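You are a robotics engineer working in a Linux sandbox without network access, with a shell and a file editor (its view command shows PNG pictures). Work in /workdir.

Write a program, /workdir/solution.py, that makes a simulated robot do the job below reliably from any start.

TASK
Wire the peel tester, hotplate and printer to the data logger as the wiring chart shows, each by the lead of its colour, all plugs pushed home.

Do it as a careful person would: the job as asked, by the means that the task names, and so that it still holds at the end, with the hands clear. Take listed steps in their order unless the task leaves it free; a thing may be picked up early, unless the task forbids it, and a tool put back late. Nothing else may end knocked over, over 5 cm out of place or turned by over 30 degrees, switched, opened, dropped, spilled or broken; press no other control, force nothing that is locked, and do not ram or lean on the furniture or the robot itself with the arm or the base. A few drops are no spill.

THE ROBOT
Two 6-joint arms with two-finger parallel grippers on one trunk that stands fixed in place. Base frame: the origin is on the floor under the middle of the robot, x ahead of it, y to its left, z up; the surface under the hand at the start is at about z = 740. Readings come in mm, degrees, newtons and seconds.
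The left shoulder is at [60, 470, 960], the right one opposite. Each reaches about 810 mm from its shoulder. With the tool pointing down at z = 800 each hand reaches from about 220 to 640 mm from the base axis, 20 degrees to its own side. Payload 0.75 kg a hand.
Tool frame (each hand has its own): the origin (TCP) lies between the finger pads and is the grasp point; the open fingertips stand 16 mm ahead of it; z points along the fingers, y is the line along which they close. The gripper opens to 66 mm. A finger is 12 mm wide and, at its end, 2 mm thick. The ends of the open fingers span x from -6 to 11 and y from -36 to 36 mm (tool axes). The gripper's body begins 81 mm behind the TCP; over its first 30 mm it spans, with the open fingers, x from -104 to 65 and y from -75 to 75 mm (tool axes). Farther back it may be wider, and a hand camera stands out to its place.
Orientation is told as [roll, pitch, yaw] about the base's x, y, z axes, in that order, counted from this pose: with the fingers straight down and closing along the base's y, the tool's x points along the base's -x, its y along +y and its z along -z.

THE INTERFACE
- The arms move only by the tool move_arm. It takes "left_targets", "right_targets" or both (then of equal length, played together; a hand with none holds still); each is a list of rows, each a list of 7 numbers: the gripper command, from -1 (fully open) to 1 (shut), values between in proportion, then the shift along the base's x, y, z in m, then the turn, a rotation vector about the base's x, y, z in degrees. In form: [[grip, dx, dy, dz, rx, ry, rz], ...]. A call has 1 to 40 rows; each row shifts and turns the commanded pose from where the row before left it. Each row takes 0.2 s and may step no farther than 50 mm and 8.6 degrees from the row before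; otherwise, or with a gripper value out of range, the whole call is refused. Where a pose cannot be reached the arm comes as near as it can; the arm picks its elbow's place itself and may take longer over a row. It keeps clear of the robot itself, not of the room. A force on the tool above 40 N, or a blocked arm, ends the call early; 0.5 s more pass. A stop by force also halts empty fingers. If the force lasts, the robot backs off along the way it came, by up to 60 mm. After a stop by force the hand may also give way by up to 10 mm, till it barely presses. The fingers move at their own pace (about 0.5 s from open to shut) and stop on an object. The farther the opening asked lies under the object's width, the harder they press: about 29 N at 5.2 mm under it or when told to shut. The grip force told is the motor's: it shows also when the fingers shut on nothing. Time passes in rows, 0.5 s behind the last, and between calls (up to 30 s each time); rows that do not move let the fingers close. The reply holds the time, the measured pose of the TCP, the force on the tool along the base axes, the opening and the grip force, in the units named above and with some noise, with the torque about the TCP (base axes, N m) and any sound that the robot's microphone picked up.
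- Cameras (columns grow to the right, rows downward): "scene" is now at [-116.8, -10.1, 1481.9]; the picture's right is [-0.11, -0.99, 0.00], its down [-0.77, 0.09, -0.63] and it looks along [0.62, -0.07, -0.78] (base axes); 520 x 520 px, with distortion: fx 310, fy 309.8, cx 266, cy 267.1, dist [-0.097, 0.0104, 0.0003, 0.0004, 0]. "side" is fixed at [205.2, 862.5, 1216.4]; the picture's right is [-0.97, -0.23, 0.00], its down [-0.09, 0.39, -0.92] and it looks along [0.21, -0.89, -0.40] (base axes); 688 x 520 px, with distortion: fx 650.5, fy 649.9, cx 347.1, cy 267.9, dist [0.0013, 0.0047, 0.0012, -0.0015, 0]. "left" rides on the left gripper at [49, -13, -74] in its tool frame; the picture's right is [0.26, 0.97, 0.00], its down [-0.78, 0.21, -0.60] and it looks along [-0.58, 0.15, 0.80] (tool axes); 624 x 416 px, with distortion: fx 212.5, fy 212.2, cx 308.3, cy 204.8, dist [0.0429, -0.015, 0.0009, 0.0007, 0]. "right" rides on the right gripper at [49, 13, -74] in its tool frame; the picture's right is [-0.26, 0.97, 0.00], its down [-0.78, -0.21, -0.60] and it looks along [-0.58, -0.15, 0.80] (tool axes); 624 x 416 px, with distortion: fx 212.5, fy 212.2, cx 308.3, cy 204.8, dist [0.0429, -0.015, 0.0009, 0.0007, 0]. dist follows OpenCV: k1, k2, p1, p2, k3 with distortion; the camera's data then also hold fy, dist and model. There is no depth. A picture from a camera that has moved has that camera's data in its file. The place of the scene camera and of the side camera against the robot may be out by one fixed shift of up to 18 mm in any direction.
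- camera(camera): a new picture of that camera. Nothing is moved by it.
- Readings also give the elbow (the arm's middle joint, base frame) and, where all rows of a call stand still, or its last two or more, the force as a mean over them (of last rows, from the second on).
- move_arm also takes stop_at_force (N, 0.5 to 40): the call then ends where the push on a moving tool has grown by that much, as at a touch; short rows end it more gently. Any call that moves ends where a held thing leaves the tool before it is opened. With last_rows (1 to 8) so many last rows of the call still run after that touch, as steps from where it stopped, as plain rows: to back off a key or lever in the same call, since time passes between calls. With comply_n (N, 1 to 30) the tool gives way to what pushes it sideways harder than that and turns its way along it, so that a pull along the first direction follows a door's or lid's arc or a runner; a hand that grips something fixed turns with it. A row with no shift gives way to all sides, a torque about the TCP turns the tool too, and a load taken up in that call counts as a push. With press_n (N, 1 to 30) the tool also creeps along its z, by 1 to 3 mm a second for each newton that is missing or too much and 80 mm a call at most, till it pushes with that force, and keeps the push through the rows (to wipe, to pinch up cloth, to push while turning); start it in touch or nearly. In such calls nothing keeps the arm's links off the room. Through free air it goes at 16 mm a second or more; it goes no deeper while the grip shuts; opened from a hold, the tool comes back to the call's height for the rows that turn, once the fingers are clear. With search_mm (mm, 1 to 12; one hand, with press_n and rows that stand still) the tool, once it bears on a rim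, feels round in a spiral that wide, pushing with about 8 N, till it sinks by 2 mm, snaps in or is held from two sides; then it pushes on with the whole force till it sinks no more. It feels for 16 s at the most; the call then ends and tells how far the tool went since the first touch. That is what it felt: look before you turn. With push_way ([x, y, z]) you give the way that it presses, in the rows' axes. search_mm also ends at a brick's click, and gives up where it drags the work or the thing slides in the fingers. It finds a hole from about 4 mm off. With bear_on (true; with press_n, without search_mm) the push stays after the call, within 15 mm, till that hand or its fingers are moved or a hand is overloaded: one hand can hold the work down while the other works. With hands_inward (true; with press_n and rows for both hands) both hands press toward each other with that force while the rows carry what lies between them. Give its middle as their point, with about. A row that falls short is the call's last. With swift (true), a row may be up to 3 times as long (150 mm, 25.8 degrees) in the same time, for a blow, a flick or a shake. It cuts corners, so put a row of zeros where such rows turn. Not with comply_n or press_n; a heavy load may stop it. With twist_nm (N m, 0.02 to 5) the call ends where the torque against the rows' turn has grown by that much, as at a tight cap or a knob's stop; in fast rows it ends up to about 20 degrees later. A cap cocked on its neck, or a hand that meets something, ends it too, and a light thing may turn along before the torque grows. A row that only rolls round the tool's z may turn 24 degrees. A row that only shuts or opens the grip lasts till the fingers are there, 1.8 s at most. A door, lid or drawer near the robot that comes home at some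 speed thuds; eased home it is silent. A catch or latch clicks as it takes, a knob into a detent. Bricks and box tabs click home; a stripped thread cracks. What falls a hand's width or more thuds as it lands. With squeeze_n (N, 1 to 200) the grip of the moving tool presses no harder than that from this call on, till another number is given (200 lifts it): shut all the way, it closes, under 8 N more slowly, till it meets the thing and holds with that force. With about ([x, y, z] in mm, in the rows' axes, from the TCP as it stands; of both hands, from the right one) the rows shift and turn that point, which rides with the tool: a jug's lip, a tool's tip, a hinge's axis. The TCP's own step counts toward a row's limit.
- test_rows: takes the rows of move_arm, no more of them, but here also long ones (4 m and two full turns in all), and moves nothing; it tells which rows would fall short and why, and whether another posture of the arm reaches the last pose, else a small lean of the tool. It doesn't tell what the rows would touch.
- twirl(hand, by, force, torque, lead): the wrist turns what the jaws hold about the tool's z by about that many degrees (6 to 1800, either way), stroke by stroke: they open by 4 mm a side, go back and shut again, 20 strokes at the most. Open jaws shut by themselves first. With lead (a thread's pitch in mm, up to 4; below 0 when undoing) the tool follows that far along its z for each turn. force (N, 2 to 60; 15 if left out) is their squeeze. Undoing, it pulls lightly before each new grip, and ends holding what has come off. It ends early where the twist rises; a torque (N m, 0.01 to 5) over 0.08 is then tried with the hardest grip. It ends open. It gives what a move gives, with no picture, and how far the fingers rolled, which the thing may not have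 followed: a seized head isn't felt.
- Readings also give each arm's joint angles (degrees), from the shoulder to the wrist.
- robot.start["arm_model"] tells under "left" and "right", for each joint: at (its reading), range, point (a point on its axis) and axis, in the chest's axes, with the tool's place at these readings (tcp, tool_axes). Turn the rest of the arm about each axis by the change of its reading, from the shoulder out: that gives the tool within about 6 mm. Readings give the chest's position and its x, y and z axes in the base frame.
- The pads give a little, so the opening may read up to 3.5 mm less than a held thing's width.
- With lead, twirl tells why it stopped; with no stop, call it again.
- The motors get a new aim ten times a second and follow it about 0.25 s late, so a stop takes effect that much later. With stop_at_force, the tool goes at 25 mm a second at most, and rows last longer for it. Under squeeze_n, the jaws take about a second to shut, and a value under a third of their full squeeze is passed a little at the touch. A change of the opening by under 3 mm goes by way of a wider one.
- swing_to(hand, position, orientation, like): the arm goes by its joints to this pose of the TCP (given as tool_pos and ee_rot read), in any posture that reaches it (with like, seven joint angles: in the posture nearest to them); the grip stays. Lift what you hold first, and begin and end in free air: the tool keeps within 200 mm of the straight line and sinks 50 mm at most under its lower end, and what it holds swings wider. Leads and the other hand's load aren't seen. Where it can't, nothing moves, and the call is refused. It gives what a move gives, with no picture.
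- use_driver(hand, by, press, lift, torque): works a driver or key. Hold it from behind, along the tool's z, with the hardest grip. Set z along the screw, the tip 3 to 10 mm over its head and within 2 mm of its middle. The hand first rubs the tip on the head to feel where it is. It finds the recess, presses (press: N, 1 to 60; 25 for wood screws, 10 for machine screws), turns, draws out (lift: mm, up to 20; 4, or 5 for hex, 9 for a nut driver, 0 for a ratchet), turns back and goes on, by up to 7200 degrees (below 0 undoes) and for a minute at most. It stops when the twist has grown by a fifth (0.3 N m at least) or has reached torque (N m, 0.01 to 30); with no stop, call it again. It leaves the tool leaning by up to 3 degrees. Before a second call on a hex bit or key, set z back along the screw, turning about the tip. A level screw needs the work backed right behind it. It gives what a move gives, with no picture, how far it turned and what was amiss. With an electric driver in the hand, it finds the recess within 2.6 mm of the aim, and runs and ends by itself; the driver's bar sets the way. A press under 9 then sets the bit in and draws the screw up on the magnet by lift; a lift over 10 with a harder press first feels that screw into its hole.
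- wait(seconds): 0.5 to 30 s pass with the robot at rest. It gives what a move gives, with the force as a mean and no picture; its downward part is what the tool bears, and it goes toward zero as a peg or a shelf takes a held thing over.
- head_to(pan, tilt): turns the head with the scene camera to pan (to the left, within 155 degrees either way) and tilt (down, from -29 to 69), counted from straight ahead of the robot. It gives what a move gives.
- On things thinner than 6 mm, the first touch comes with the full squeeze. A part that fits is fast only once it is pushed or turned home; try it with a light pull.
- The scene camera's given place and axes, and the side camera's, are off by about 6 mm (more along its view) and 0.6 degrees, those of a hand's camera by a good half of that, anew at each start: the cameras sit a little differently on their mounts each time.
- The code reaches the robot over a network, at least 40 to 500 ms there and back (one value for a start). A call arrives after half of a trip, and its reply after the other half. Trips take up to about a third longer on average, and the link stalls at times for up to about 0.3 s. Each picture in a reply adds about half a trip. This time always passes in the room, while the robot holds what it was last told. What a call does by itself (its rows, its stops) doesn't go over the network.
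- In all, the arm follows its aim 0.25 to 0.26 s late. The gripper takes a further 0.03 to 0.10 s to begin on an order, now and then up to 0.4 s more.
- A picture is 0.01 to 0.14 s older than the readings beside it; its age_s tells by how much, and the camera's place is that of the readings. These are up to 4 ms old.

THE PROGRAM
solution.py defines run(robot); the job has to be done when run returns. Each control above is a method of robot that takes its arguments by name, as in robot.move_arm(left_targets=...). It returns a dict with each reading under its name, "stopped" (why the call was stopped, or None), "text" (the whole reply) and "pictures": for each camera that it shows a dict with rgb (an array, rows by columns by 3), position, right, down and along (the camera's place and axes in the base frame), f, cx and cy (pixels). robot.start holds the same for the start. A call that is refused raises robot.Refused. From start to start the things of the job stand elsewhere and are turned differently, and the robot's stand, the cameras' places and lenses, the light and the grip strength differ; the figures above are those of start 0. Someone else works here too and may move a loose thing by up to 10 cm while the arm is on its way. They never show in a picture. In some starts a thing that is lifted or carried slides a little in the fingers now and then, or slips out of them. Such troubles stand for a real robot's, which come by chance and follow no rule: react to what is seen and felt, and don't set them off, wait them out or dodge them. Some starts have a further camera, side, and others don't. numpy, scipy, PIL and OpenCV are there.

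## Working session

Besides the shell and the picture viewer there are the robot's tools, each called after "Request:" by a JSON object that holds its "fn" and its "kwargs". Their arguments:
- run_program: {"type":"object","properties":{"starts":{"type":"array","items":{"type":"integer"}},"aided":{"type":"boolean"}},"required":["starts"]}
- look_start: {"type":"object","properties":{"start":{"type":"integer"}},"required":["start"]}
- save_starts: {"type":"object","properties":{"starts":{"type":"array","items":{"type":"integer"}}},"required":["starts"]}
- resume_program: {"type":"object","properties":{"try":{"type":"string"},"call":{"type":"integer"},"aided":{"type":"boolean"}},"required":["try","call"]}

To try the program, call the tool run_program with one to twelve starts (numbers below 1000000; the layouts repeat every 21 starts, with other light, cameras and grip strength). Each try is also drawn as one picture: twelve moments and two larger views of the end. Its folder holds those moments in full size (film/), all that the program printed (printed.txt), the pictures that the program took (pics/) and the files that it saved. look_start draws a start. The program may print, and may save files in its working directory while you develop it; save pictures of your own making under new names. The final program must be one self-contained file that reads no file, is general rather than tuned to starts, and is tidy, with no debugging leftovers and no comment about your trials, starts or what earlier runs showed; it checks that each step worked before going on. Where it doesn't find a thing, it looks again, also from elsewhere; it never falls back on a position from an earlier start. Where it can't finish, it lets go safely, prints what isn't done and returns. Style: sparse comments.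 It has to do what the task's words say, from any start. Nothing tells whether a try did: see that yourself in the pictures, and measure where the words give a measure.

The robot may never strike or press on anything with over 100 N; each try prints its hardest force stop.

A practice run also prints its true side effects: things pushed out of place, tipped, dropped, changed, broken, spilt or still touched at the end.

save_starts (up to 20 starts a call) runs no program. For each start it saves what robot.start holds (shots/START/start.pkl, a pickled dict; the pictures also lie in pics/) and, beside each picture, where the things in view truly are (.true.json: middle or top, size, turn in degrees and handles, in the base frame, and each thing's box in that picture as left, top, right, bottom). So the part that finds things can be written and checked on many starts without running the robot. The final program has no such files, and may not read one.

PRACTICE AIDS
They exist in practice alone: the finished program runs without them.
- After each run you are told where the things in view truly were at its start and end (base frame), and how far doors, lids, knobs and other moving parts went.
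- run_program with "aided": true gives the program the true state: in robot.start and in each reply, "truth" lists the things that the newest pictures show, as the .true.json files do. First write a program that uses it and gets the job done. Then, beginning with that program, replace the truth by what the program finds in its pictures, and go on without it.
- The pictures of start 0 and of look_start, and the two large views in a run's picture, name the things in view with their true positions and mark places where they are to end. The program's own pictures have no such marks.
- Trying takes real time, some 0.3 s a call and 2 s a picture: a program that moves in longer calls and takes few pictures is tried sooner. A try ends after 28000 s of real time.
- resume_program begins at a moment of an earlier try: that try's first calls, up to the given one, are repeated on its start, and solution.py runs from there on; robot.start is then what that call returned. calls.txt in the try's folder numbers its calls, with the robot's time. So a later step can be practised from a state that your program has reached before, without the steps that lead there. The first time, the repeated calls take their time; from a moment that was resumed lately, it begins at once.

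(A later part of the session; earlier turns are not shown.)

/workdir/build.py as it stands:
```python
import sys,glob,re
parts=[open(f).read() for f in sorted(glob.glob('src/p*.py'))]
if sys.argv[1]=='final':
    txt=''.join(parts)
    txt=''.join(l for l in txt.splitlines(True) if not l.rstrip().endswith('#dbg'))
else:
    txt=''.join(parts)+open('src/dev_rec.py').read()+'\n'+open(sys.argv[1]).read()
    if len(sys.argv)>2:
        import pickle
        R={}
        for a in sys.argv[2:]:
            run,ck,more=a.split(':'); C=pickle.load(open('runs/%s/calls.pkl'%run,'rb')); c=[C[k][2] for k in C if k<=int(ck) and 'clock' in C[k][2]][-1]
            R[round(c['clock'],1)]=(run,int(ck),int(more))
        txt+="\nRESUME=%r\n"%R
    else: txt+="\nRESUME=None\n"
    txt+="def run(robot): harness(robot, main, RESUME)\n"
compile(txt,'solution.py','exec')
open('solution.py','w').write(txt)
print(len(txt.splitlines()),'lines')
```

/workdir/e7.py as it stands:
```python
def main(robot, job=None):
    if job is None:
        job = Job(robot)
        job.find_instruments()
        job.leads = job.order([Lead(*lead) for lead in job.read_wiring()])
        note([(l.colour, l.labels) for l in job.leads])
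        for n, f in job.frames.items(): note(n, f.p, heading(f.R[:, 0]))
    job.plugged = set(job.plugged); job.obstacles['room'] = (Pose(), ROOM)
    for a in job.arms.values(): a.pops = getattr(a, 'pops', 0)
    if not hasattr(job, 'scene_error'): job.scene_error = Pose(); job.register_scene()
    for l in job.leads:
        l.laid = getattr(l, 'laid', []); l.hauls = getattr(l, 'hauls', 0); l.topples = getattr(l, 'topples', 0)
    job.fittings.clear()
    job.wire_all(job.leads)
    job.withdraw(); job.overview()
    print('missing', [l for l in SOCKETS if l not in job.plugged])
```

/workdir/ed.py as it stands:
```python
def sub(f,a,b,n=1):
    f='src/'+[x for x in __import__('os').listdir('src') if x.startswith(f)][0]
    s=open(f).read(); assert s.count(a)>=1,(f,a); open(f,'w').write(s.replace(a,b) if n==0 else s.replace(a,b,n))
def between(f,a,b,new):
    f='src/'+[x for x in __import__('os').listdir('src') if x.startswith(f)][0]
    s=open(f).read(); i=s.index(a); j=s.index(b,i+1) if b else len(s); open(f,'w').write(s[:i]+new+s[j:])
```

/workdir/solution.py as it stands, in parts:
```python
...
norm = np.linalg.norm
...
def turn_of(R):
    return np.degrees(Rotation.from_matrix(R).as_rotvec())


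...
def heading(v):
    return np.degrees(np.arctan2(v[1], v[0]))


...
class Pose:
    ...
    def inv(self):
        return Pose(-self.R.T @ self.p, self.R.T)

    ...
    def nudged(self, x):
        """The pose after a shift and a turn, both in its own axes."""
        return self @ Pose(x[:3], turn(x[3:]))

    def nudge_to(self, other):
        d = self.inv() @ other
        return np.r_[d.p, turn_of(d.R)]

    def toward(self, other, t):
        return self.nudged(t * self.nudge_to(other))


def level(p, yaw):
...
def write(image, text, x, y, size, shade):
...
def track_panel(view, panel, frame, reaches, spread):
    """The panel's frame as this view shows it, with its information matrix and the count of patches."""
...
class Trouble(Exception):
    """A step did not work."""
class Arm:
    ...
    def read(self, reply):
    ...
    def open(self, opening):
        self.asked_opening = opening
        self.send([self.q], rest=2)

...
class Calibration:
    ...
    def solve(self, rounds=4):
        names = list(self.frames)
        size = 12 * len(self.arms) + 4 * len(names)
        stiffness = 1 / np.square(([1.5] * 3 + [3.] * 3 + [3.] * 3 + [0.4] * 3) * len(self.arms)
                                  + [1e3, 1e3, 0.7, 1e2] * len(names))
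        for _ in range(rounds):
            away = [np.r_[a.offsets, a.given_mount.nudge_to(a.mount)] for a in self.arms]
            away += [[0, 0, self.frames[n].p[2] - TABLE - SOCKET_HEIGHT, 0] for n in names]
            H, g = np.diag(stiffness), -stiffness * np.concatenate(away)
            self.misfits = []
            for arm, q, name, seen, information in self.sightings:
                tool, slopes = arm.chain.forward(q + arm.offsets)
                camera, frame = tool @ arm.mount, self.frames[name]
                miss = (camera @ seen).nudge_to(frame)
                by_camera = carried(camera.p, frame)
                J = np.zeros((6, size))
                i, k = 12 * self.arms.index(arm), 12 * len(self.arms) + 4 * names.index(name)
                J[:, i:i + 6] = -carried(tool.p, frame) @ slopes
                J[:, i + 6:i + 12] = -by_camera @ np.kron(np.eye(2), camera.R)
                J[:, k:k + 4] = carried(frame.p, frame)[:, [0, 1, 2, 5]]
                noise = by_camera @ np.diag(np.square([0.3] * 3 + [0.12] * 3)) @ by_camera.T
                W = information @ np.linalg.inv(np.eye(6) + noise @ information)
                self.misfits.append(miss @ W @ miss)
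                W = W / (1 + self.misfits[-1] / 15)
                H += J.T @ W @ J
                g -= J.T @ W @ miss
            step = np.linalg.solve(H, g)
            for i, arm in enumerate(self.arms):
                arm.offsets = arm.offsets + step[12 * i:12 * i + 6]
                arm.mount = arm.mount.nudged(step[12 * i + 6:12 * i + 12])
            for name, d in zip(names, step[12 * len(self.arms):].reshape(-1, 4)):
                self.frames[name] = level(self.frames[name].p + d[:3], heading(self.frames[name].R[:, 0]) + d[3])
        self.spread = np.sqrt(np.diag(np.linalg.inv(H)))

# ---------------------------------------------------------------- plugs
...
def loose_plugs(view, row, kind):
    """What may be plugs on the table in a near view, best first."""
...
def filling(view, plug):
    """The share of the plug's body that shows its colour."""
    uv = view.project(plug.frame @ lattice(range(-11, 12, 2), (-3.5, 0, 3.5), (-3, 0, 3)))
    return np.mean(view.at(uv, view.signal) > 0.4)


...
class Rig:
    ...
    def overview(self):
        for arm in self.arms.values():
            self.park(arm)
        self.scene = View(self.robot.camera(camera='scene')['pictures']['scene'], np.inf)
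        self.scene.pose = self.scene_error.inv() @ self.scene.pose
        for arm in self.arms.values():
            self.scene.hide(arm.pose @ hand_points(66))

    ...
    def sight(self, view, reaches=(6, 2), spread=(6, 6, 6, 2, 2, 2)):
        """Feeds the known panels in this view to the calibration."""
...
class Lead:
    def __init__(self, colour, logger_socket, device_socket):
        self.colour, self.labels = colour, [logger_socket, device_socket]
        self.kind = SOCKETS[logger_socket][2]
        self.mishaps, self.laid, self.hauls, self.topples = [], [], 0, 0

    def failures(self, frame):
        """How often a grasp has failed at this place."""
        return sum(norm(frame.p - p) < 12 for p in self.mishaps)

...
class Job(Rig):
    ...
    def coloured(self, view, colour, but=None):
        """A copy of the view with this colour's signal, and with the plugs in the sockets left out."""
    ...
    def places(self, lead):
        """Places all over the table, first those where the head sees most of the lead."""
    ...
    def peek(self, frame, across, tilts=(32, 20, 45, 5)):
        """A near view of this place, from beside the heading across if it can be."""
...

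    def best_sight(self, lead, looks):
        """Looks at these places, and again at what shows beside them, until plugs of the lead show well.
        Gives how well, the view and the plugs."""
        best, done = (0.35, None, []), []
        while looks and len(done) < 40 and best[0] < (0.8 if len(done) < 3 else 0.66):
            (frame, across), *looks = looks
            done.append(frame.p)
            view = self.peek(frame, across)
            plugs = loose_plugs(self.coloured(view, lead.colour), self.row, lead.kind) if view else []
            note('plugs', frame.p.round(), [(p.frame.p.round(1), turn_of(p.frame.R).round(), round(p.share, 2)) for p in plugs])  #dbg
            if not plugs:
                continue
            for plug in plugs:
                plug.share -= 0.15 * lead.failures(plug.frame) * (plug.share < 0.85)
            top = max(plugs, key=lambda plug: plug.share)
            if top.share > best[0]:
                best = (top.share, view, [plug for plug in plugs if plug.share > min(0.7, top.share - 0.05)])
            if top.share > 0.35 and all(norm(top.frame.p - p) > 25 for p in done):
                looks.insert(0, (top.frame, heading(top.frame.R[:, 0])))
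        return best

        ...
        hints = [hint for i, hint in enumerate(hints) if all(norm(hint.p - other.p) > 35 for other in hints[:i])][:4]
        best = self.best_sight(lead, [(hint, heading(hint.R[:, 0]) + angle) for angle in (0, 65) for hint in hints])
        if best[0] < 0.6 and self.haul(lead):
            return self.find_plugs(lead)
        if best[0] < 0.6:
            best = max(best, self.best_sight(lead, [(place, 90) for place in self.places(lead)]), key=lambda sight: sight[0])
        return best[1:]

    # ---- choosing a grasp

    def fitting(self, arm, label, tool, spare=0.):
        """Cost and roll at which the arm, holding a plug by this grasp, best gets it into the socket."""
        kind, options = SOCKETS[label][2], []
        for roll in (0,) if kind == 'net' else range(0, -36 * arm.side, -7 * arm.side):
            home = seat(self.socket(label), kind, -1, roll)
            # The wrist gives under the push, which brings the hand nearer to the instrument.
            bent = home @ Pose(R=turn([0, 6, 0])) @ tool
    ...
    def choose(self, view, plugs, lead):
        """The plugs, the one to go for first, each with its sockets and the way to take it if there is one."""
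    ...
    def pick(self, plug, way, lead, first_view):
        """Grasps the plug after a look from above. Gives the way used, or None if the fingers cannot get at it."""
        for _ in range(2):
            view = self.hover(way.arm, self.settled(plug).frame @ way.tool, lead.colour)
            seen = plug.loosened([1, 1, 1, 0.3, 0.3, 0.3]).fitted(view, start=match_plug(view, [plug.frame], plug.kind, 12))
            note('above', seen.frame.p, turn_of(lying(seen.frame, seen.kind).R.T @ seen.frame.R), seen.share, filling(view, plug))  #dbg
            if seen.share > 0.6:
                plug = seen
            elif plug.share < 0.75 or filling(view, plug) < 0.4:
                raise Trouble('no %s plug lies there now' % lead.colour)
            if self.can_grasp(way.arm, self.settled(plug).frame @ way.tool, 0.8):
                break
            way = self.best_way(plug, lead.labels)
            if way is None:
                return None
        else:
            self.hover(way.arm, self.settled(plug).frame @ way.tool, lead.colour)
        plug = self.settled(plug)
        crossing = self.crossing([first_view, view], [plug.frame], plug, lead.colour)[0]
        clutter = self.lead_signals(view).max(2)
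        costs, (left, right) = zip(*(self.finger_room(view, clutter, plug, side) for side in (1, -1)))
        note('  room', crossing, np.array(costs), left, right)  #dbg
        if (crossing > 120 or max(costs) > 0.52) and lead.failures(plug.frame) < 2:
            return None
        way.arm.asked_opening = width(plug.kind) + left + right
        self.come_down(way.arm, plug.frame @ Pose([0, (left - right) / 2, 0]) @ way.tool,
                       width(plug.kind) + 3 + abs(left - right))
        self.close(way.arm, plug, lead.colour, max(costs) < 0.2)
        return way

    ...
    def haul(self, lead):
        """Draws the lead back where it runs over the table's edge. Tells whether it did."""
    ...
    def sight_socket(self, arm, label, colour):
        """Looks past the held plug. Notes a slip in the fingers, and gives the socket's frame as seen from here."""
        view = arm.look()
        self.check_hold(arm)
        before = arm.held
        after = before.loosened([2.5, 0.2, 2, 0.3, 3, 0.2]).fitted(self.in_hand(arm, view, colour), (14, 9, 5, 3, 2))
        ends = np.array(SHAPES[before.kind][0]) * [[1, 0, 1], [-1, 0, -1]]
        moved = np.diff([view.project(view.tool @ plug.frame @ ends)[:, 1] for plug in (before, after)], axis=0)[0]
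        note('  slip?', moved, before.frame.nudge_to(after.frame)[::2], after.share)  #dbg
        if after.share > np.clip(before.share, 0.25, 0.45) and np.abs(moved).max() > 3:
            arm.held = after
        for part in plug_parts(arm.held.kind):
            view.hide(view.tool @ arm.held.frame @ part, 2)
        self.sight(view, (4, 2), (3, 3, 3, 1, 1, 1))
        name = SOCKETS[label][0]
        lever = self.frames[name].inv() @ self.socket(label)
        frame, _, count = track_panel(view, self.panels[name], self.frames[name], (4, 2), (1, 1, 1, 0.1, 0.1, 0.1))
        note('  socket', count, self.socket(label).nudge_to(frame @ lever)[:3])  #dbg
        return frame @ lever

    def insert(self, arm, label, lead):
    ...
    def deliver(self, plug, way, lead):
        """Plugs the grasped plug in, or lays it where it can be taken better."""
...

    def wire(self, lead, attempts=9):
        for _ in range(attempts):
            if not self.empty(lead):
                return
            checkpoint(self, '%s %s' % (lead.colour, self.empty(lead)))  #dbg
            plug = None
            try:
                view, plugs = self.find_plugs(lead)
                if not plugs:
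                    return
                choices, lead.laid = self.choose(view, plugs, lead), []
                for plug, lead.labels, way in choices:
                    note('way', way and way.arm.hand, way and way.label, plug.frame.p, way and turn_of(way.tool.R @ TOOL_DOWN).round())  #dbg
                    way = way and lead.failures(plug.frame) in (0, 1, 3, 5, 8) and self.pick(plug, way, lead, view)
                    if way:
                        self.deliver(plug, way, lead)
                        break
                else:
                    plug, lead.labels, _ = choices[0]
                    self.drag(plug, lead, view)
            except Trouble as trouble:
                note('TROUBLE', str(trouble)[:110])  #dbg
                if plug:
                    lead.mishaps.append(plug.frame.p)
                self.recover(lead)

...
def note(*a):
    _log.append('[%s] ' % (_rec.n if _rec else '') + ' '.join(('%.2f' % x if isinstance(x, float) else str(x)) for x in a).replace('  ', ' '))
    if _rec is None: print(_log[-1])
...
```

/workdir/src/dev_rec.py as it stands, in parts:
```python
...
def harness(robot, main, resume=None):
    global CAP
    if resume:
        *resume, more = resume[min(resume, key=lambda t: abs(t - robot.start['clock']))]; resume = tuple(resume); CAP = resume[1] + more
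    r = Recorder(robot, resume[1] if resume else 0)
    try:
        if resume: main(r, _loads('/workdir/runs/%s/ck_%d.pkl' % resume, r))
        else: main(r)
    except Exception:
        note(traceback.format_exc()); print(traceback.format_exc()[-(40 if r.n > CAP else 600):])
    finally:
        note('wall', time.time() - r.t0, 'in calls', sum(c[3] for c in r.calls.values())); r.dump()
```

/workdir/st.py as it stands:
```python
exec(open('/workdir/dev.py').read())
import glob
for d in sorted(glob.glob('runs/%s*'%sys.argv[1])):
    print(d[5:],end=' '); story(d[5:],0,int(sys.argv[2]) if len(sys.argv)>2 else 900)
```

View /workdir/v/a.png

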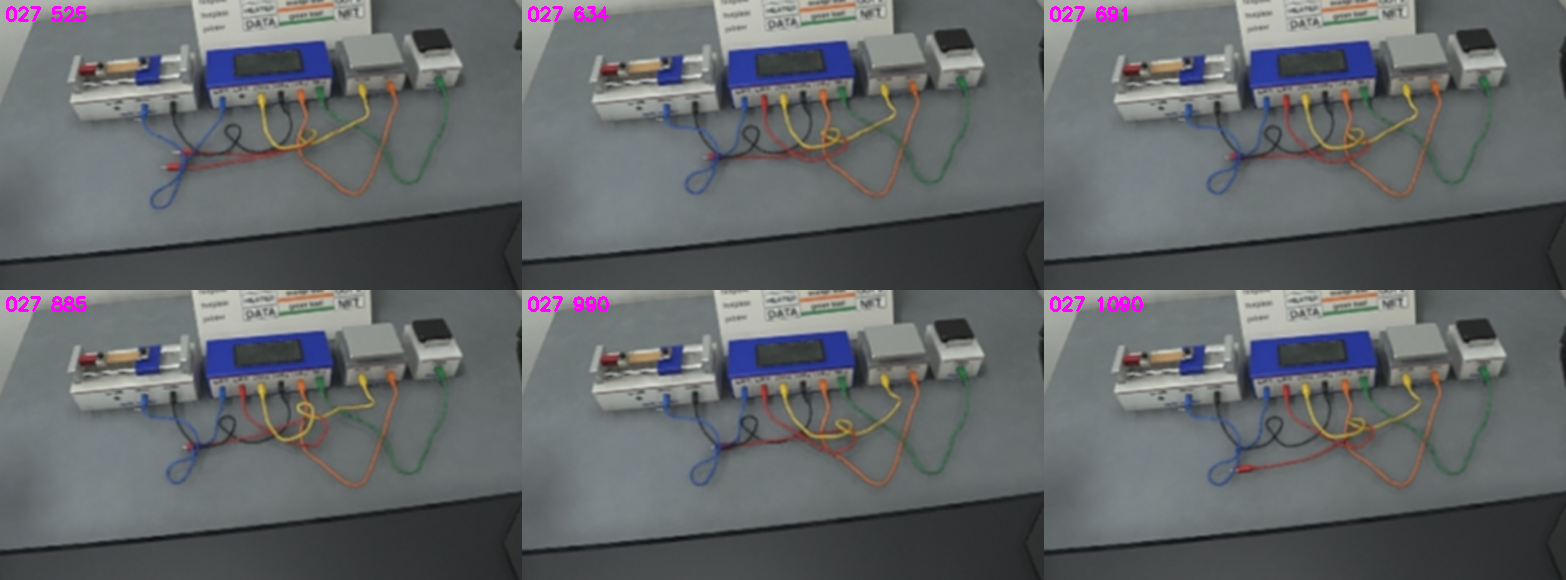

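```bash
cd /workdir && cat > edit13.py <<'EOF'
from ed import *
between('p6',"    def best_sight(","    # ---- choosing a grasp",'''    def search(self, lead, looks, sights):
        """Looks at these places, and again at what shows beside them, until a plug of the lead shows well.
        Adds the views and plugs to sights, and tells whether one is fair."""
        best, done = 0, []
        while looks and len(done) < 32 and best < (0.8 if len(done) < 3 else 0.66):
            (frame, across), *looks = looks
            done.append(frame.p)
            view = self.peek(frame, across)
            plugs = loose_plugs(self.coloured(view, lead.colour), self.row, lead.kind) if view else []
            note('plugs', frame.p.round(), [(p.frame.p.round(1), turn_of(p.frame.R).round(), round(p.share, 2)) for p in plugs])  #dbg
            for plug in plugs:
                plug.share -= 0.12 * lead.failures(plug.frame) * (plug.share < 0.85)
                sights.append((view, plug))
                best = max(best, plug.share)
            if plugs and plugs[0].share > 0.25 and all(norm(plugs[0].frame.p - p) > 25 for p in done):
                looks.insert(0, (plugs[0].frame, heading(plugs[0].frame.R[:, 0])))
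        return best > 0.6

    def find_plugs(self, lead):
        """A view with loose plugs of the lead. Looks where the head sees some, then over the table's edge, then all over."""
        self.overview()
        hints = sorted((frame for _, frame in self.hints(lead, 8)), key=lead.laid_near, reverse=True)
        hints[1:1] = lead.laid + lead.seen
        hints = [hint for i, hint in enumerate(hints) if all(norm(hint.p - other.p) > 35 for other in hints[:i])][:4]
        sights = []
        if not self.search(lead, [(hint, heading(hint.R[:, 0]) + angle) for angle in (0, 65) for hint in hints], sights):
            if self.haul(lead):
                return self.find_plugs(lead)
            self.search(lead, [(place, 90) for place in self.places(lead)], sights)
        if not sights:
            return None, []

        def merit(sight):
            again = sum(norm(plug.frame.p - sight[1].frame.p) < 8 for _, plug in sights if plug.share > 0.15)
            return sight[1].share + 0.05 * min(again, 4)

        view, top = max(sights, key=merit)
        return view, [plug for seen, plug in sights if seen is view and plug.share > min(0.7, top.share - 0.05)]

''')
sub('p6',"""        self.mishaps, self.laid, self.hauls, self.topples = [], [], 0, 0
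""","""        self.mishaps, self.laid, self.seen = [], [], []
        self.hauls = self.topples = 0
""")
sub('p6',"""            elif plug.share < 0.75 or filling(view, plug) < 0.4:
                raise Trouble('no %s plug lies there now' % lead.colour)
""","""            elif filling(view, plug) < (0.6 if lead.colour == 'black' else 0.25):
                raise Trouble('no %s plug lies there now' % lead.colour)
            elif plug.share < 0.7:
                return None
""")
sub('p6',"""                choices, lead.laid = self.choose(view, plugs, lead), []
""","""                choices = self.choose(view, plugs, lead)
                lead.laid, lead.seen = [], [choice[0].frame for choice in choices]
""")
sub('p6',"""                    if way:
                        self.deliver(plug, way, lead)
""","""                    if way:
                        lead.seen.remove(plug.frame)
                        self.deliver(plug, way, lead)
""")
sub('e7' if 0 else 'p6',"def wire(self, lead, attempts=9)","def wire(self, lead, attempts=10)")
s=open('e7.py').read().replace("l.laid = getattr(l, 'laid', []);","l.laid = getattr(l, 'laid', []); l.seen = getattr(l, 'seen', []);"); open('e7.py','w').write(s)
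EOF
python3 edit13.py && python3 build.py e7.py 026_start173:102:70 026_start187:409:110 026_start170:846:160 && tail -2 solution.py
```

```text
1928 lines
RESUME={216.5: ('026_start173', 102, 70), 716.0: ('026_start187', 409, 110), 1515.8: ('026_start170', 846, 160)}
def run(robot): harness(robot, main, RESUME)
```

```bash
cd /workdir && sed -i "s/robot.start\['clock'\]/robot.start.get('clock', 1e9)/" src/dev_rec.py && python3 build.py e7.py 026_start173:102:70 026_start187:409:110 026_start170:846:160 && tail -2 solution.py
```

```text
1928 lines
RESUME={216.5: ('026_start173', 102, 70), 716.0: ('026_start187', 409, 110), 1515.8: ('026_start170', 846, 160)}
def run(robot): harness(robot, main, RESUME)
```

Request:
{"fn": "resume_program", "kwargs": {"try": "026_start173", "call": 102}}

```text
start 173: the program ran to its end; ended at 365 s after 70 calls; force stops 0; side effects: lg blue lead b is still touched; picture: runs/029_start173/film.png
truly, at the start (base frame, mm): red lead middle [332.0, 238.0, 742.0]; red plug middle [325.0, 390.0, 746.0], turned -5.0 degrees; red plug middle [365.0, 386.0, 746.0], turned -5.0 degrees; blue lead middle [297.0, -247.0, 742.0]; blue plug middle [363.0, -384.0, 746.0], turned -147.0 degrees; blue plug middle [396.0, -362.0, 746.0], turned -147.0 degrees; black lead middle [410.0, 172.0, 743.0]; black plug middle [408.0, 336.0, 746.0], turned -11.0 degrees; black plug middle [446.0, 297.0, 746.0], turned 12.0 degrees; yellow lead middle [244.0, 279.0, 742.0]; yellow plug middle [235.0, 431.0, 746.0], turned -4.0 degrees; yellow plug middle [275.0, 428.0, 746.0], turned -4.0 degrees; orange lead middle [401.0, -8.0, 743.0]; orange plug middle [376.0, -155.0, 746.0], turned 179.0 degrees; orange plug middle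 [416.0, -156.0, 746.0], turned 179.0 degrees; green lead middle [352.0, -138.0, 742.0]
truly, at the end (base frame, mm): red lead middle [332.0, 238.0, 742.0]; red plug middle [325.0, 390.0, 746.0], turned -5.0 degrees; red plug middle [365.0, 386.0, 746.0], turned -5.0 degrees; blue lead middle [307.0, 144.0, 750.0]; blue plug middle [303.0, -110.0, 746.0], turned -178.0 degrees; blue plug middle [452.0, 321.0, 776.0], turned -90.0 degrees; black lead middle [388.0, 127.0, 766.0]; black plug middle [470.0, 259.0, 777.0], turned -88.0 degrees; black plug middle [471.0, 29.0, 776.0], turned -87.0 degrees; yellow lead middle [243.0, 279.0, 742.0]; yellow plug middle [235.0, 431.0, 746.0], turned -4.0 degrees; yellow plug middle [275.0, 428.0, 746.0], turned -4.0 degrees; orange lead middle [399.0, -8.0, 743.0]; orange plug middle [376.0, -155.0, 746.0], turned 179.0 degrees; orange plug middle [416.0, -156.0, 746.0], turned 179.0 degrees; green lead middle [352.0, -138.0, 742.0]
^^^^^^^^^^^^^^^^^^^^^
RuntimeError: cap
```

Request:
{"fn": "resume_program", "kwargs": {"try": "026_start187", "call": 409}}

```text
start 187: the program ran to its end; ended at 912 s after 110 calls; force stops 1, the hardest at 40 N; side effects: lg orange lead b is still touched; picture: runs/030_start187/film.png
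truly, at the start (base frame, mm): red lead middle [424.0, 200.0, 742.0]; red plug middle [372.0, 330.0, 746.0], turned 33.0 degrees; red plug middle [405.0, 352.0, 746.0], turned 33.0 degrees; blue lead middle [271.0, -193.0, 742.0]; blue plug middle [277.0, -345.0, 746.0], turned -170.0 degrees; blue plug middle [316.0, -338.0, 746.0], turned -170.0 degrees; black lead middle [487.0, 230.0, 742.0]; black plug middle [468.0, 375.0, 746.0], turned 7.0 degrees; black plug middle [508.0, 380.0, 746.0], turned 7.0 degrees; yellow lead middle [316.0, 106.0, 742.0]; yellow plug middle [285.0, 254.0, 746.0], turned 4.0 degrees; yellow plug middle [325.0, 257.0, 746.0], turned 4.0 degrees; orange lead middle [494.0, -179.0, 742.0]; orange plug middle [459.0, -319.0, 746.0], turned 163.0 degrees; orange plug middle [498.0, -330.0, 746.0], turned 163.0 degrees; green lead middle [407.0, -88.0, 742.0]
truly, at the end (base frame, mm): red lead middle [424.0, 200.0, 742.0]; red plug middle [372.0, 330.0, 746.0], turned 33.0 degrees; red plug middle [405.0, 352.0, 746.0], turned 33.0 degrees; blue lead middle [231.0, -75.0, 723.0]; blue plug middle [326.0, 90.0, 746.0], turned -167.0 degrees; blue plug middle [295.0, -259.0, 746.0], turned -149.0 degrees; black lead middle [481.0, 73.0, 752.0]; black plug middle [520.0, 210.0, 776.0], turned -89.0 degrees; black plug middle [521.0, -21.0, 776.0], turned -91.0 degrees; yellow lead middle [423.0, -108.0, 760.0]; yellow plug middle [523.0, 21.0, 776.0], turned -89.0 degrees; yellow plug middle [517.0, -197.0, 775.0], turned -92.0 degrees; orange lead middle [465.0, -135.0, 760.0]; orange plug middle [521.0, -262.0, 776.0], turned -90.0 degrees; orange plug middle [514.0, -63.0, 776.0], turned -90.0 degrees; green lead middle [409.0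, -94.0, 743.0]
^^^^^^^^^^^^^^^^^^^^^
RuntimeError: cap
```

```bash
cd /workdir; python3 st.py 029 1500; python3 st.py 030 1500
```

```text
029_start173 | 102 bla r IN:OUT1 | 139 blu r> put | 156 blu l
030_start187 | 409 bla r IN:OUT1 | 444 ora r IN:HEATER | 474 ora r> pinch3/3.3 put | 495 ora r
```

```bash
cd /workdir && python3 build.py final && python3 - <<'EOF'
import ast,re,collections
s=open('solution.py').read(); t=ast.parse(s)
words=collections.Counter(re.findall(r'\w+',s))
for n in ast.walk(t):
    if isinstance(n,(ast.FunctionDef,ast.ClassDef)) and words[n.name]<2: print('def',n.name)
loads={n.attr for n in ast.walk(t) if isinstance(n,ast.Attribute) and isinstance(n.ctx,ast.Load)}
print('attrs',{n.attr for n in ast.walk(t) if isinstance(n,ast.Attribute) and isinstance(n.ctx,ast.Store)}-loads)
for f in ast.walk(t):
    if isinstance(f,ast.FunctionDef):
        st={n.id for n in ast.walk(f) if isinstance(n,ast.Name) and isinstance(n.ctx,ast.Store)}|{a.arg for a in f.args.args}
        ld={n.id for n in ast.walk(f) if isinstance(n,ast.Name) and isinstance(n.ctx,ast.Load)}
        if st-ld-{'_','self'}: print(f.name,st-ld-{'_','self'})
print([n.id for a in t.body if isinstance(a,ast.Assign) for n in ast.walk(a) if isinstance(n,ast.Name) and isinstance(n.ctx,ast.Store) and words[n.id]<2])
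print('long',[i+1 for i,l in enumerate(s.splitlines()) if len(l)>125], len(s.splitlines()))
EOF
cat src/p2_panel.py src/p4z_chart.py
```

```text
1814 lines
def __matmul__
attrs {'spread', 'name'}
sight_socket {'count'}
[]
long [912, 1227, 1498, 1523, 1773] 1814

# ---------------------------------------------------------------- front panels

# Stroke font, 28 units high: advance width and polylines of each letter.
FONT = {
    'A': (29.6, '4.5,2.5 13,25 16.5,25 25,2.5|8,9.5 22,9.5'),
    'B': (29.6, '6,2.5 6,25.5 19,25.5 23.5,23 23,18 19,14.5 6,14.5|19,15 24.5,11 25,5 19,2 6,2.5'),
    'C': (29.6, '25,22.5 20.5,25.5 13,26 7,23 4.5,14 7,5.5 13.5,2 20.5,2.5 25,6'),
    'D': (29.6, '5.5,2.5 5.5,25.5 16,25.5 22.5,22.5 25.5,14 22.5,5.5 16.5,2.5 5.5,2.5'),
    'E': (27.3, '22.5,26 5.5,25.5 5.5,2.5 23,2|5.5,14 21,14'),
    'G': (31.9, '25.5,22.5 21,25.5 14,26.5 7,23 4,14 7,5 14,2 21,2 26.5,5.5 27,11.5 20,12.5'),
    'H': (29.6, '6,2.5 6,25.5|24,2.5 24,25.5|6,14.5 24,14.5'),
    'I': (11.4, '5.5,2 5.5,26'),
    'L': (25.0, '6,25.5 5.5,2.5 21,2'),
    'M': (34.1, '5.5,3 6,25.5 8,25.5 17,3.5 26.5,25 28,25.5 28.5,3'),
    'N': (29.6, '5.5,2.5 5.5,25.5 7.5,25 21.5,3 24,2.5 24.5,25.5'),
    'O': (31.9, '14,26 7,23 4,14 7.5,4.5 16,1.5 24.5,4.5 28,14 25,23 18,26 14,26'),
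    'P': (27.3, '6,2.5 5.5,25.5 18,25.5 22.5,22.5 23,16 18.5,12.5 5.5,12'),
    'R': (29.6, '5.5,2.5 5.5,25 18.5,25.5 24,22.5 24,17 19.5,12.5 5.5,13|17,12.5 24,2.5'),
    'S': (27.3, '22.5,24 18,26 9,25.5 5,21.5 7,17 21.5,12.5 24,7 18.5,2 9.5,2.5 5,5'),
    'T': (25.0, '3.5,25.5 21.5,25.5|12.5,25.5 12.5,2.5'),
    'U': (29.6, '5,25.5 5.5,8 8,3.5 15,2 21.5,4 24,8.5 24,25.5'),
    'V': (27.3, '4,25.5 13,2.5 14.5,2.5 23.5,25.5'),
    '1': (22.8, '5.5,23 11,25 12.5,25.5 12.5,2.5|5.5,2.5 18.5,2.5'),
    '2': (22.8, '4.5,23 9,26 15,25.5 18,21.5 16.5,16.5 6.5,7.5 4,3 18,2.5'),
    '3': (22.8, '4.5,23.5 8.5,26 15,25.5 18,21.5 15,15 10.5,14.5|15,14 19,7.5 15.5,2.5 8.5,2 4,5'),
    ' ': (11.4, ''),
}
KERNING = {'AT': -3, 'TA': -3, 'AV': -3, 'A ': -2.3, 'L ': -0.7, ' T': -0.7}

# A panel's frame: origin in its middle at socket height, x into it, z up; u = -y runs to the right.
# Plate width, foot of the red stripe, height of the labels, the name's place and size, and
# for each socket its label, place, kind and letter size.
LOGGER = 'DATA LOGGER'
PANELS = {
    'PEEL TESTER': (248, 25.2, 17.15, (-22.3, 7.65),
                    [('LOAD', -40, 'jack', 8.0), ('TRAVEL', 20, 'jack', 5.75), ('MOTOR', 80, 'barrel', 6.1)]),
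    LOGGER: (258, 30, 21.25, (-21.65, 7.45),
             [('CH 1', -105, 'jack', 9.53), ('CH 2', -63, 'jack', 9.53), ('CH 3', -21, 'jack', 9.53),
              ('OUT 1', 21, 'barrel', 7.73), ('OUT 2', 63, 'barrel', 7.73), ('NET', 105, 'net', 9.76)]),
    'HOTPLATE': (128, 25.2, 17.15, (-22.3, 7.65), [('PROBE', -32, 'jack', 6.34), ('HEATER', 32, 'barrel', 5.58)]),
    'PRINTER': (88, 25.2, 17.15, (-22.3, 7.8), [('DATA', 0, 'net', 8.58)]),
}
SOCKETS = {label: (name, u, kind) for name, panel in PANELS.items() for label, u, kind, _ in panel[4]}
SOCKET_HEIGHT = 35.
FINE = 8


def write(image, text, x, y, size, shade):
    starts = np.cumsum([0] + [FONT[c][0] + KERNING.get(text[i:i + 2], 0) for i, c in enumerate(text)])
    k = size / 28
    for c, start in zip(text, starts - starts[-1] / 2):
        for stroke in filter(None, FONT[c][1].split('|')):
            p = np.array([point.split(',') for point in stroke.split()], float)
            line = np.c_[x + k * (p[:, 0] + start), y - k * (p[:, 1] - 14)]
            cv2.polylines(image, [np.rint(16 * line).astype(np.int32)], False, shade,
                          max(1, round(5.5 * k - 1)), cv2.LINE_AA, 4)


def plane_grid(half_u, half_v, step, u0=0., v0=0.):
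    nu, nv = round(half_u / step), round(half_v / step)
    u, v = np.meshgrid(u0 + step * np.arange(-nu, nu + 1), v0 - step * np.arange(-nv, nv + 1))
    return np.stack([np.zeros_like(u), -u, v], -1)


class Panel:
    def __init__(self, name):
        self.name = name
        self.width, stripe, label_v, (name_v, name_size), sockets = PANELS[name]
        grid = plane_grid(self.width / 2, 36, 1 / FINE)
        u, v = -grid[..., 1], grid[..., 2]
        self.origin = np.array([u.shape[1] - 1, u.shape[0] - 1]) / 2
        image = np.full(u.shape, 250, np.uint8)
        image[(v > stripe) & (v < stripe + 2.8)] = 75
        write(image, name, *self.spot(-0.2, name_v), FINE * name_size, 92)
        half = 0.43 * name_size * len(name)
        self.patches = [(x, name_v + 0.5, 8, 6) for x in np.linspace(6 - half, half - 6, 2 + int(half // 8))]
        for label, x, kind, size in sockets:
            write(image, label, *self.spot(x - 0.15, label_v), FINE * size, 60)
            if kind == 'net':
                image[(abs(u - x) < 9.5) & (abs(v) < 9.5)] = 135
                image[(abs(u - x) < 6.3) & (abs(v) < 4.3)] = 30
            else:
                image[np.hypot(u - x, v) < 7] = 135
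                image[np.hypot(u - x, v) < (2 if kind == 'jack' else 3)] = 20
            self.patches += [(x, 0, 11, 11), (x - 9, label_v, 9, 7), (x + 9, label_v, 9, 7)]
        self.image = image.astype(np.float32)
        self.blurred = {}

    def spot(self, u, v):
        return self.origin[0] + FINE * u, self.origin[1] - FINE * v

    def template(self, grid, blur):
        blur = round(blur * 4) / 4 or 0.25
        if blur not in self.blurred:
            self.blurred[blur] = cv2.GaussianBlur(self.image, (0, 0), blur * FINE)
        x, y = self.spot(-grid[..., 1], grid[..., 2])
        return cv2.remap(self.blurred[blur], x.astype(np.float32), y.astype(np.float32), cv2.INTER_LINEAR,
                         borderMode=cv2.BORDER_REPLICATE)


def correlate(image, free, template, share):
    """Normalised correlation over the free pixels, where these hold that share of the template's pattern."""
    t = template - template.mean()
    i = (image - (image * free).sum() / (free.sum() + 1)) * free
    one = np.ones_like(t)
    n, st, stt, si, sii, sit = (cv2.matchTemplate(a.astype(np.float32), b, cv2.TM_CCORR) for a, b in
                                ((free, one), (free, t), (free, t * t), (i, one), (i * i, one), (i, t)))
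    n = np.maximum(n, 1)
    var_t, var_i = np.maximum(stt - st * st / n, 0), np.maximum(sii - si * si / n, 0)
    score = (sit - st * si / n) / np.sqrt(var_t * (var_i + n) + 1e-6)
    return np.where(var_t > share * (t * t).sum(), score, -1), var_t / (t * t).sum()


def flatten(view, frame, grid):
    uv = view.project(frame @ grid)
    return view.at(uv).mean(-1), (view.at(uv, view.free) > 0.99).astype(np.float32)


def search_panel(view, panel, frame, reach_u, depths, rolls, yaws):
    """Looks for the panel around frame. Gives the score and the frame that fit best."""
    step = 1.5
    template = panel.template(plane_grid(panel.width / 2 - 2, 28, step), 1.75)
    template = template - cv2.GaussianBlur(template, (0, 0), 5)
    grid = plane_grid(panel.width / 2 + reach_u, 65, step)
    best = (-1, frame)
    for depth, roll, yaw in itertools.product(depths, rolls, yaws):
        guess = frame.nudged([depth, 0, 0, 0, 0, yaw]).nudged([0, 0, 0, roll, 0, 0])
        image, free = flatten(view, guess, grid)
        image = cv2.GaussianBlur(np.log(image + 10) * free, (0, 0), 1) / (cv2.GaussianBlur(free, (0, 0), 1) + 1e-3)
        image -= cv2.GaussianBlur(image * free, (0, 0), 5) / (cv2.GaussianBlur(free, (0, 0), 5) + 1e-3)
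        score, seen = correlate(100 * np.clip(image, -0.4, 0.25), free, template, 0.4)
        _, top, _, (x, y) = cv2.minMaxLoc(score * seen ** 0.3)
        if top > best[0]:
            best = (top, guess @ Pose(grid[y + template.shape[0] // 2, x + template.shape[1] // 2]))
    return best


def match_patches(view, panel, frame, reach, patches=None):
    """Points of the panel, and the pixels at which they show."""
    points, pixels = [], []
    for u, v, half_u, half_v in patches or panel.patches:
        c = view.pose.inv() @ (frame @ [0, -u, v])
        if not view.at(view.pixels(c[None]), np.ones_like(view.free))[0] > 0.99:
            continue
        grain = 1 / np.linalg.svd((view.slopes(c) @ view.pose.R.T @ frame.R)[:, 1:])[1]
        if grain[1] > 2.6:
            continue
        step = max(1 / 3, reach / 12)
        template = panel.template(plane_grid(half_u, half_v, step, u, v), max(0.4 * grain.sum(), step))
        margin = round(reach / step)
        grid = plane_grid((round(half_u / step) + margin) * step, (round(half_v / step) + margin) * step, step, u, v)
        score, _ = correlate(*flatten(view, frame, grid), template, 0.45)
        _, top, _, (x, y) = cv2.minMaxLoc(score)
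        around = score[max(y - 1, 0):y + 2, max(x - 1, 0):x + 2]
        if top < 0.8 or around.size < 9 or around.min() < 0:
            continue
        slope = np.array([around[1, 2] - around[1, 0], around[2, 1] - around[0, 1]]) / 2
        mixed = (around[0, 0] + around[2, 2] - around[0, 2] - around[2, 0]) / 4
        bend = np.array([[around[1, 0] + around[1, 2] - 2 * top, mixed], [mixed, around[0, 1] + around[2, 1] - 2 * top]])
        if np.linalg.eigvalsh(bend)[1] > -0.012 * step ** 2:
            continue
        du, dv = step * (np.array([x, y]) - margin - np.linalg.solve(bend, slope))
        points.append([0, -u, v])
        pixels.append(view.project(frame @ [0, -u - du, v - dv]))
    return np.array(points, float).reshape(-1, 3), np.array(pixels).reshape(-1, 2)


def fit_points(view, frame, points, pixels, spread):
    """Moves frame so that its points show at the pixels. Gives it, its information matrix and the inliers."""
    guess, stiffness = frame, np.diag(1 / np.square(spread))
    for scale in (8, 4, 2, 1, 0.6, 0.6):
        to_camera = view.pose.inv() @ frame
        c = to_camera @ points
        miss = pixels - view.pixels(c)
        weight = 1 / (1 + (miss ** 2).sum(1) / scale ** 2) ** 2
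        J = (view.slopes(c) @ to_camera.R @ motion_slopes(points)).reshape(-1, 6)
        JW = J.T * np.repeat(weight, 2) / 0.2 ** 2
        frame = frame.nudged(np.linalg.solve(JW @ J + stiffness, JW @ miss.ravel() + stiffness @ frame.nudge_to(guess)))
    return frame, JW @ J, weight > 0.25


def track_panel(view, panel, frame, reaches, spread):
    """The panel's frame as this view shows it, with its information matrix and the count of patches."""
    for reach in reaches:
        points, pixels = match_patches(view, panel, frame, reach)
        if len(points) == 0:
            return frame, None, 0
        frame, information, inliers = fit_points(view, frame, points, pixels, spread)
    return frame, information, int(inliers.sum())


# ---------------------------------------------------------------- the wiring chart

# A row of the chart holds a device's socket, a bar in the lead's colour and, this far right, the logger's socket.
CHART_SPAN = 215.
CHART_STEP = 1.5
LOGGER_SOCKETS = [label for label in SOCKETS if SOCKETS[label][0] == LOGGER]
DEVICE_SOCKETS = [label for label in SOCKETS if label not in LOGGER_SOCKETS]


@functools.lru_cache
def chart_word(label, blur):
    advance = sum(FONT[c][0] + KERNING.get(label[i:i + 2], 0) for i, c in enumerate(label))
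    size = min(18.5, 28 * (64 if label in LOGGER_SOCKETS else 74) / advance)
    image = np.full((17 * FINE, 49 * FINE), 250, np.uint8)
    write(image, label, 24.5 * FINE, 8.5 * FINE, FINE * size / CHART_STEP, 60)
    return cv2.resize(cv2.GaussianBlur(image.astype(np.float32), (0, 0), blur * FINE), (49, 17), interpolation=cv2.INTER_AREA)


def read_chart(view, guess):
    """For each device socket, how well its row shows each logger socket and each colour. Zero where it is hidden."""
    grid, span = plane_grid(330, 165, CHART_STEP), round(CHART_SPAN / CHART_STEP)
    blur = round(0.4 * norm(guess.p - view.pose.p) / view.f[0] / CHART_STEP, 1)
    best = (-np.inf,)
    for depth, yaw in itertools.product(range(-60, 61, 15), (-5, 0, 5)):
        frame = level([depth, 0, 0], yaw)
        frame = Pose(guess.p + frame.p, frame.R @ guess.R)
        image, free = flatten(view, frame, grid)
        clear = cv2.erode(free, np.ones((17, 49), np.uint8))[8:-8, 24:-24]
        left, right = (np.array([cv2.matchTemplate(image, chart_word(label, blur), cv2.TM_CCOEFF_NORMED) * clear
                                 for label in labels]) for labels in (DEVICE_SOCKETS, LOGGER_SOCKETS))
        columns = [cv2.dilate(words.max(1), np.ones((1, 3), np.uint8)).sum(0) for words in (left, right)]
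        score = columns[0][:-span] + columns[1][span:]
        if score.max() > best[0]:
            best = (score.max(), score.argmax(), frame, left, right)
    _, x, frame, left, right = best
    sockets, colours = np.zeros((2, len(DEVICE_SOCKETS), len(COLOURS)))
    for i, word in enumerate(left[:, :, max(x - 2, 0):x + 3].max(2)):
        y = word.argmax()
        if word[y] < 0.5:
            continue
        sockets[i] = right[:, max(y - 3, 0):y + 4, x + span - 4:x + span + 5].max((1, 2))
        bar = view.project(frame @ (grid[y + 8, x + 24] + lattice([0], range(-160, -50, 5), [-7.5])))
        paper = view.project(frame @ (grid[y + 8, x + 24] + lattice([0], range(-170, -44, 5), [2, 8, 13])))
        white = np.percentile(view.at(paper), 85, axis=0)
        colours[i] = [np.median(tint(1.7 * view.at(bar) / white, c)[0] * view.at(bar, view.free)) for c in COLOURS]
    note('chart', best[0], frame.p, grid[y + 8, x + 24], left[:, :, x - 2:x + 3].max((1, 2)))  #dbg
    return np.array([sockets * (sockets.max(1, keepdims=True) > 0.5), colours])


def best_match(scores):
    """The column that suits each row, and the least that a swap of two would lose."""
    order = linear_sum_assignment(-scores)[1]
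    loss = np.diag(scores[:, order])[:, None] - scores[:, order]
    return order, np.min(loss + loss.T + 9 * np.eye(len(order)))
```

```bash
cd /workdir && cat > edit14.py <<'EOF'
from ed import *
sub('p1','''
    def toward(self, other, t):
        return self.nudged(t * self.nudge_to(other))
''','')
sub('p2',"        self.name = name\n","        self.name = name  #dbg\n")
sub('p3',"            self.misfits = []\n","")
sub('p3',"""                self.misfits.append(miss @ W @ miss)
                W = W / (1 + self.misfits[-1] / 15)
""","""                W = W / (1 + miss @ W @ miss / 15)
""")
sub('p3',"        self.spread = np.sqrt(np.diag(np.linalg.inv(H)))\n","")
sub('p6',"frame, _, count = track_panel(view, self.panels[name], self.frames[name], (4, 2), (1, 1, 1, 0.1, 0.1, 0.1))","frame = track_panel(view, self.panels[name], self.frames[name], (4, 2), (1, 1, 1, 0.1, 0.1, 0.1))[0]")
sub('p6',"note('  socket', count, ","note('  socket', ")
EOF
python3 edit14.py && python3 build.py final && grep -n "toward\b" solution.py | head; awk 'length>125{print FILENAME": "FNR": "$0}' solution.py; python3 build.py e7.py; tail -2 solution.py
```

```text
1807 lines
631:# A plug's frame: origin in the middle of its body, x toward its tip. Half sizes of the body and of the tip.
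881:    """Level frames along the lead behind start, each pointing toward it."""
solution.py: 905:     return cv2.resize(cv2.GaussianBlur(image.astype(np.float32), (0, 0), blur * FINE), (49, 17), interpolation=cv2.INTER_AREA)
solution.py: 1220:         yaws = sorted(range(-150, 151, 25), key=lambda yaw: abs(yaw) / 300 + (abs(yaw) > 75) + abs(np.cos(np.radians(yaw - across))))
solution.py: 1491:                     spots.append((cost + (abs(yaw) + abs(yaw - heading(plug.R[:, 0]))) / 150 + weight * bend / 120, point, yaw))
solution.py: 1516:         """Grips the lead at a clear place behind the plug. Gives the arm, the lead's frame there and how far back that is."""
solution.py: 1766:         gaps = {label: self.gap(label, ends[label].colour) for label in sorted(ends, key=lambda label: self.socket(label).p[1])}
1922 lines
RESUME=None
def run(robot): harness(robot, main, RESUME)
```

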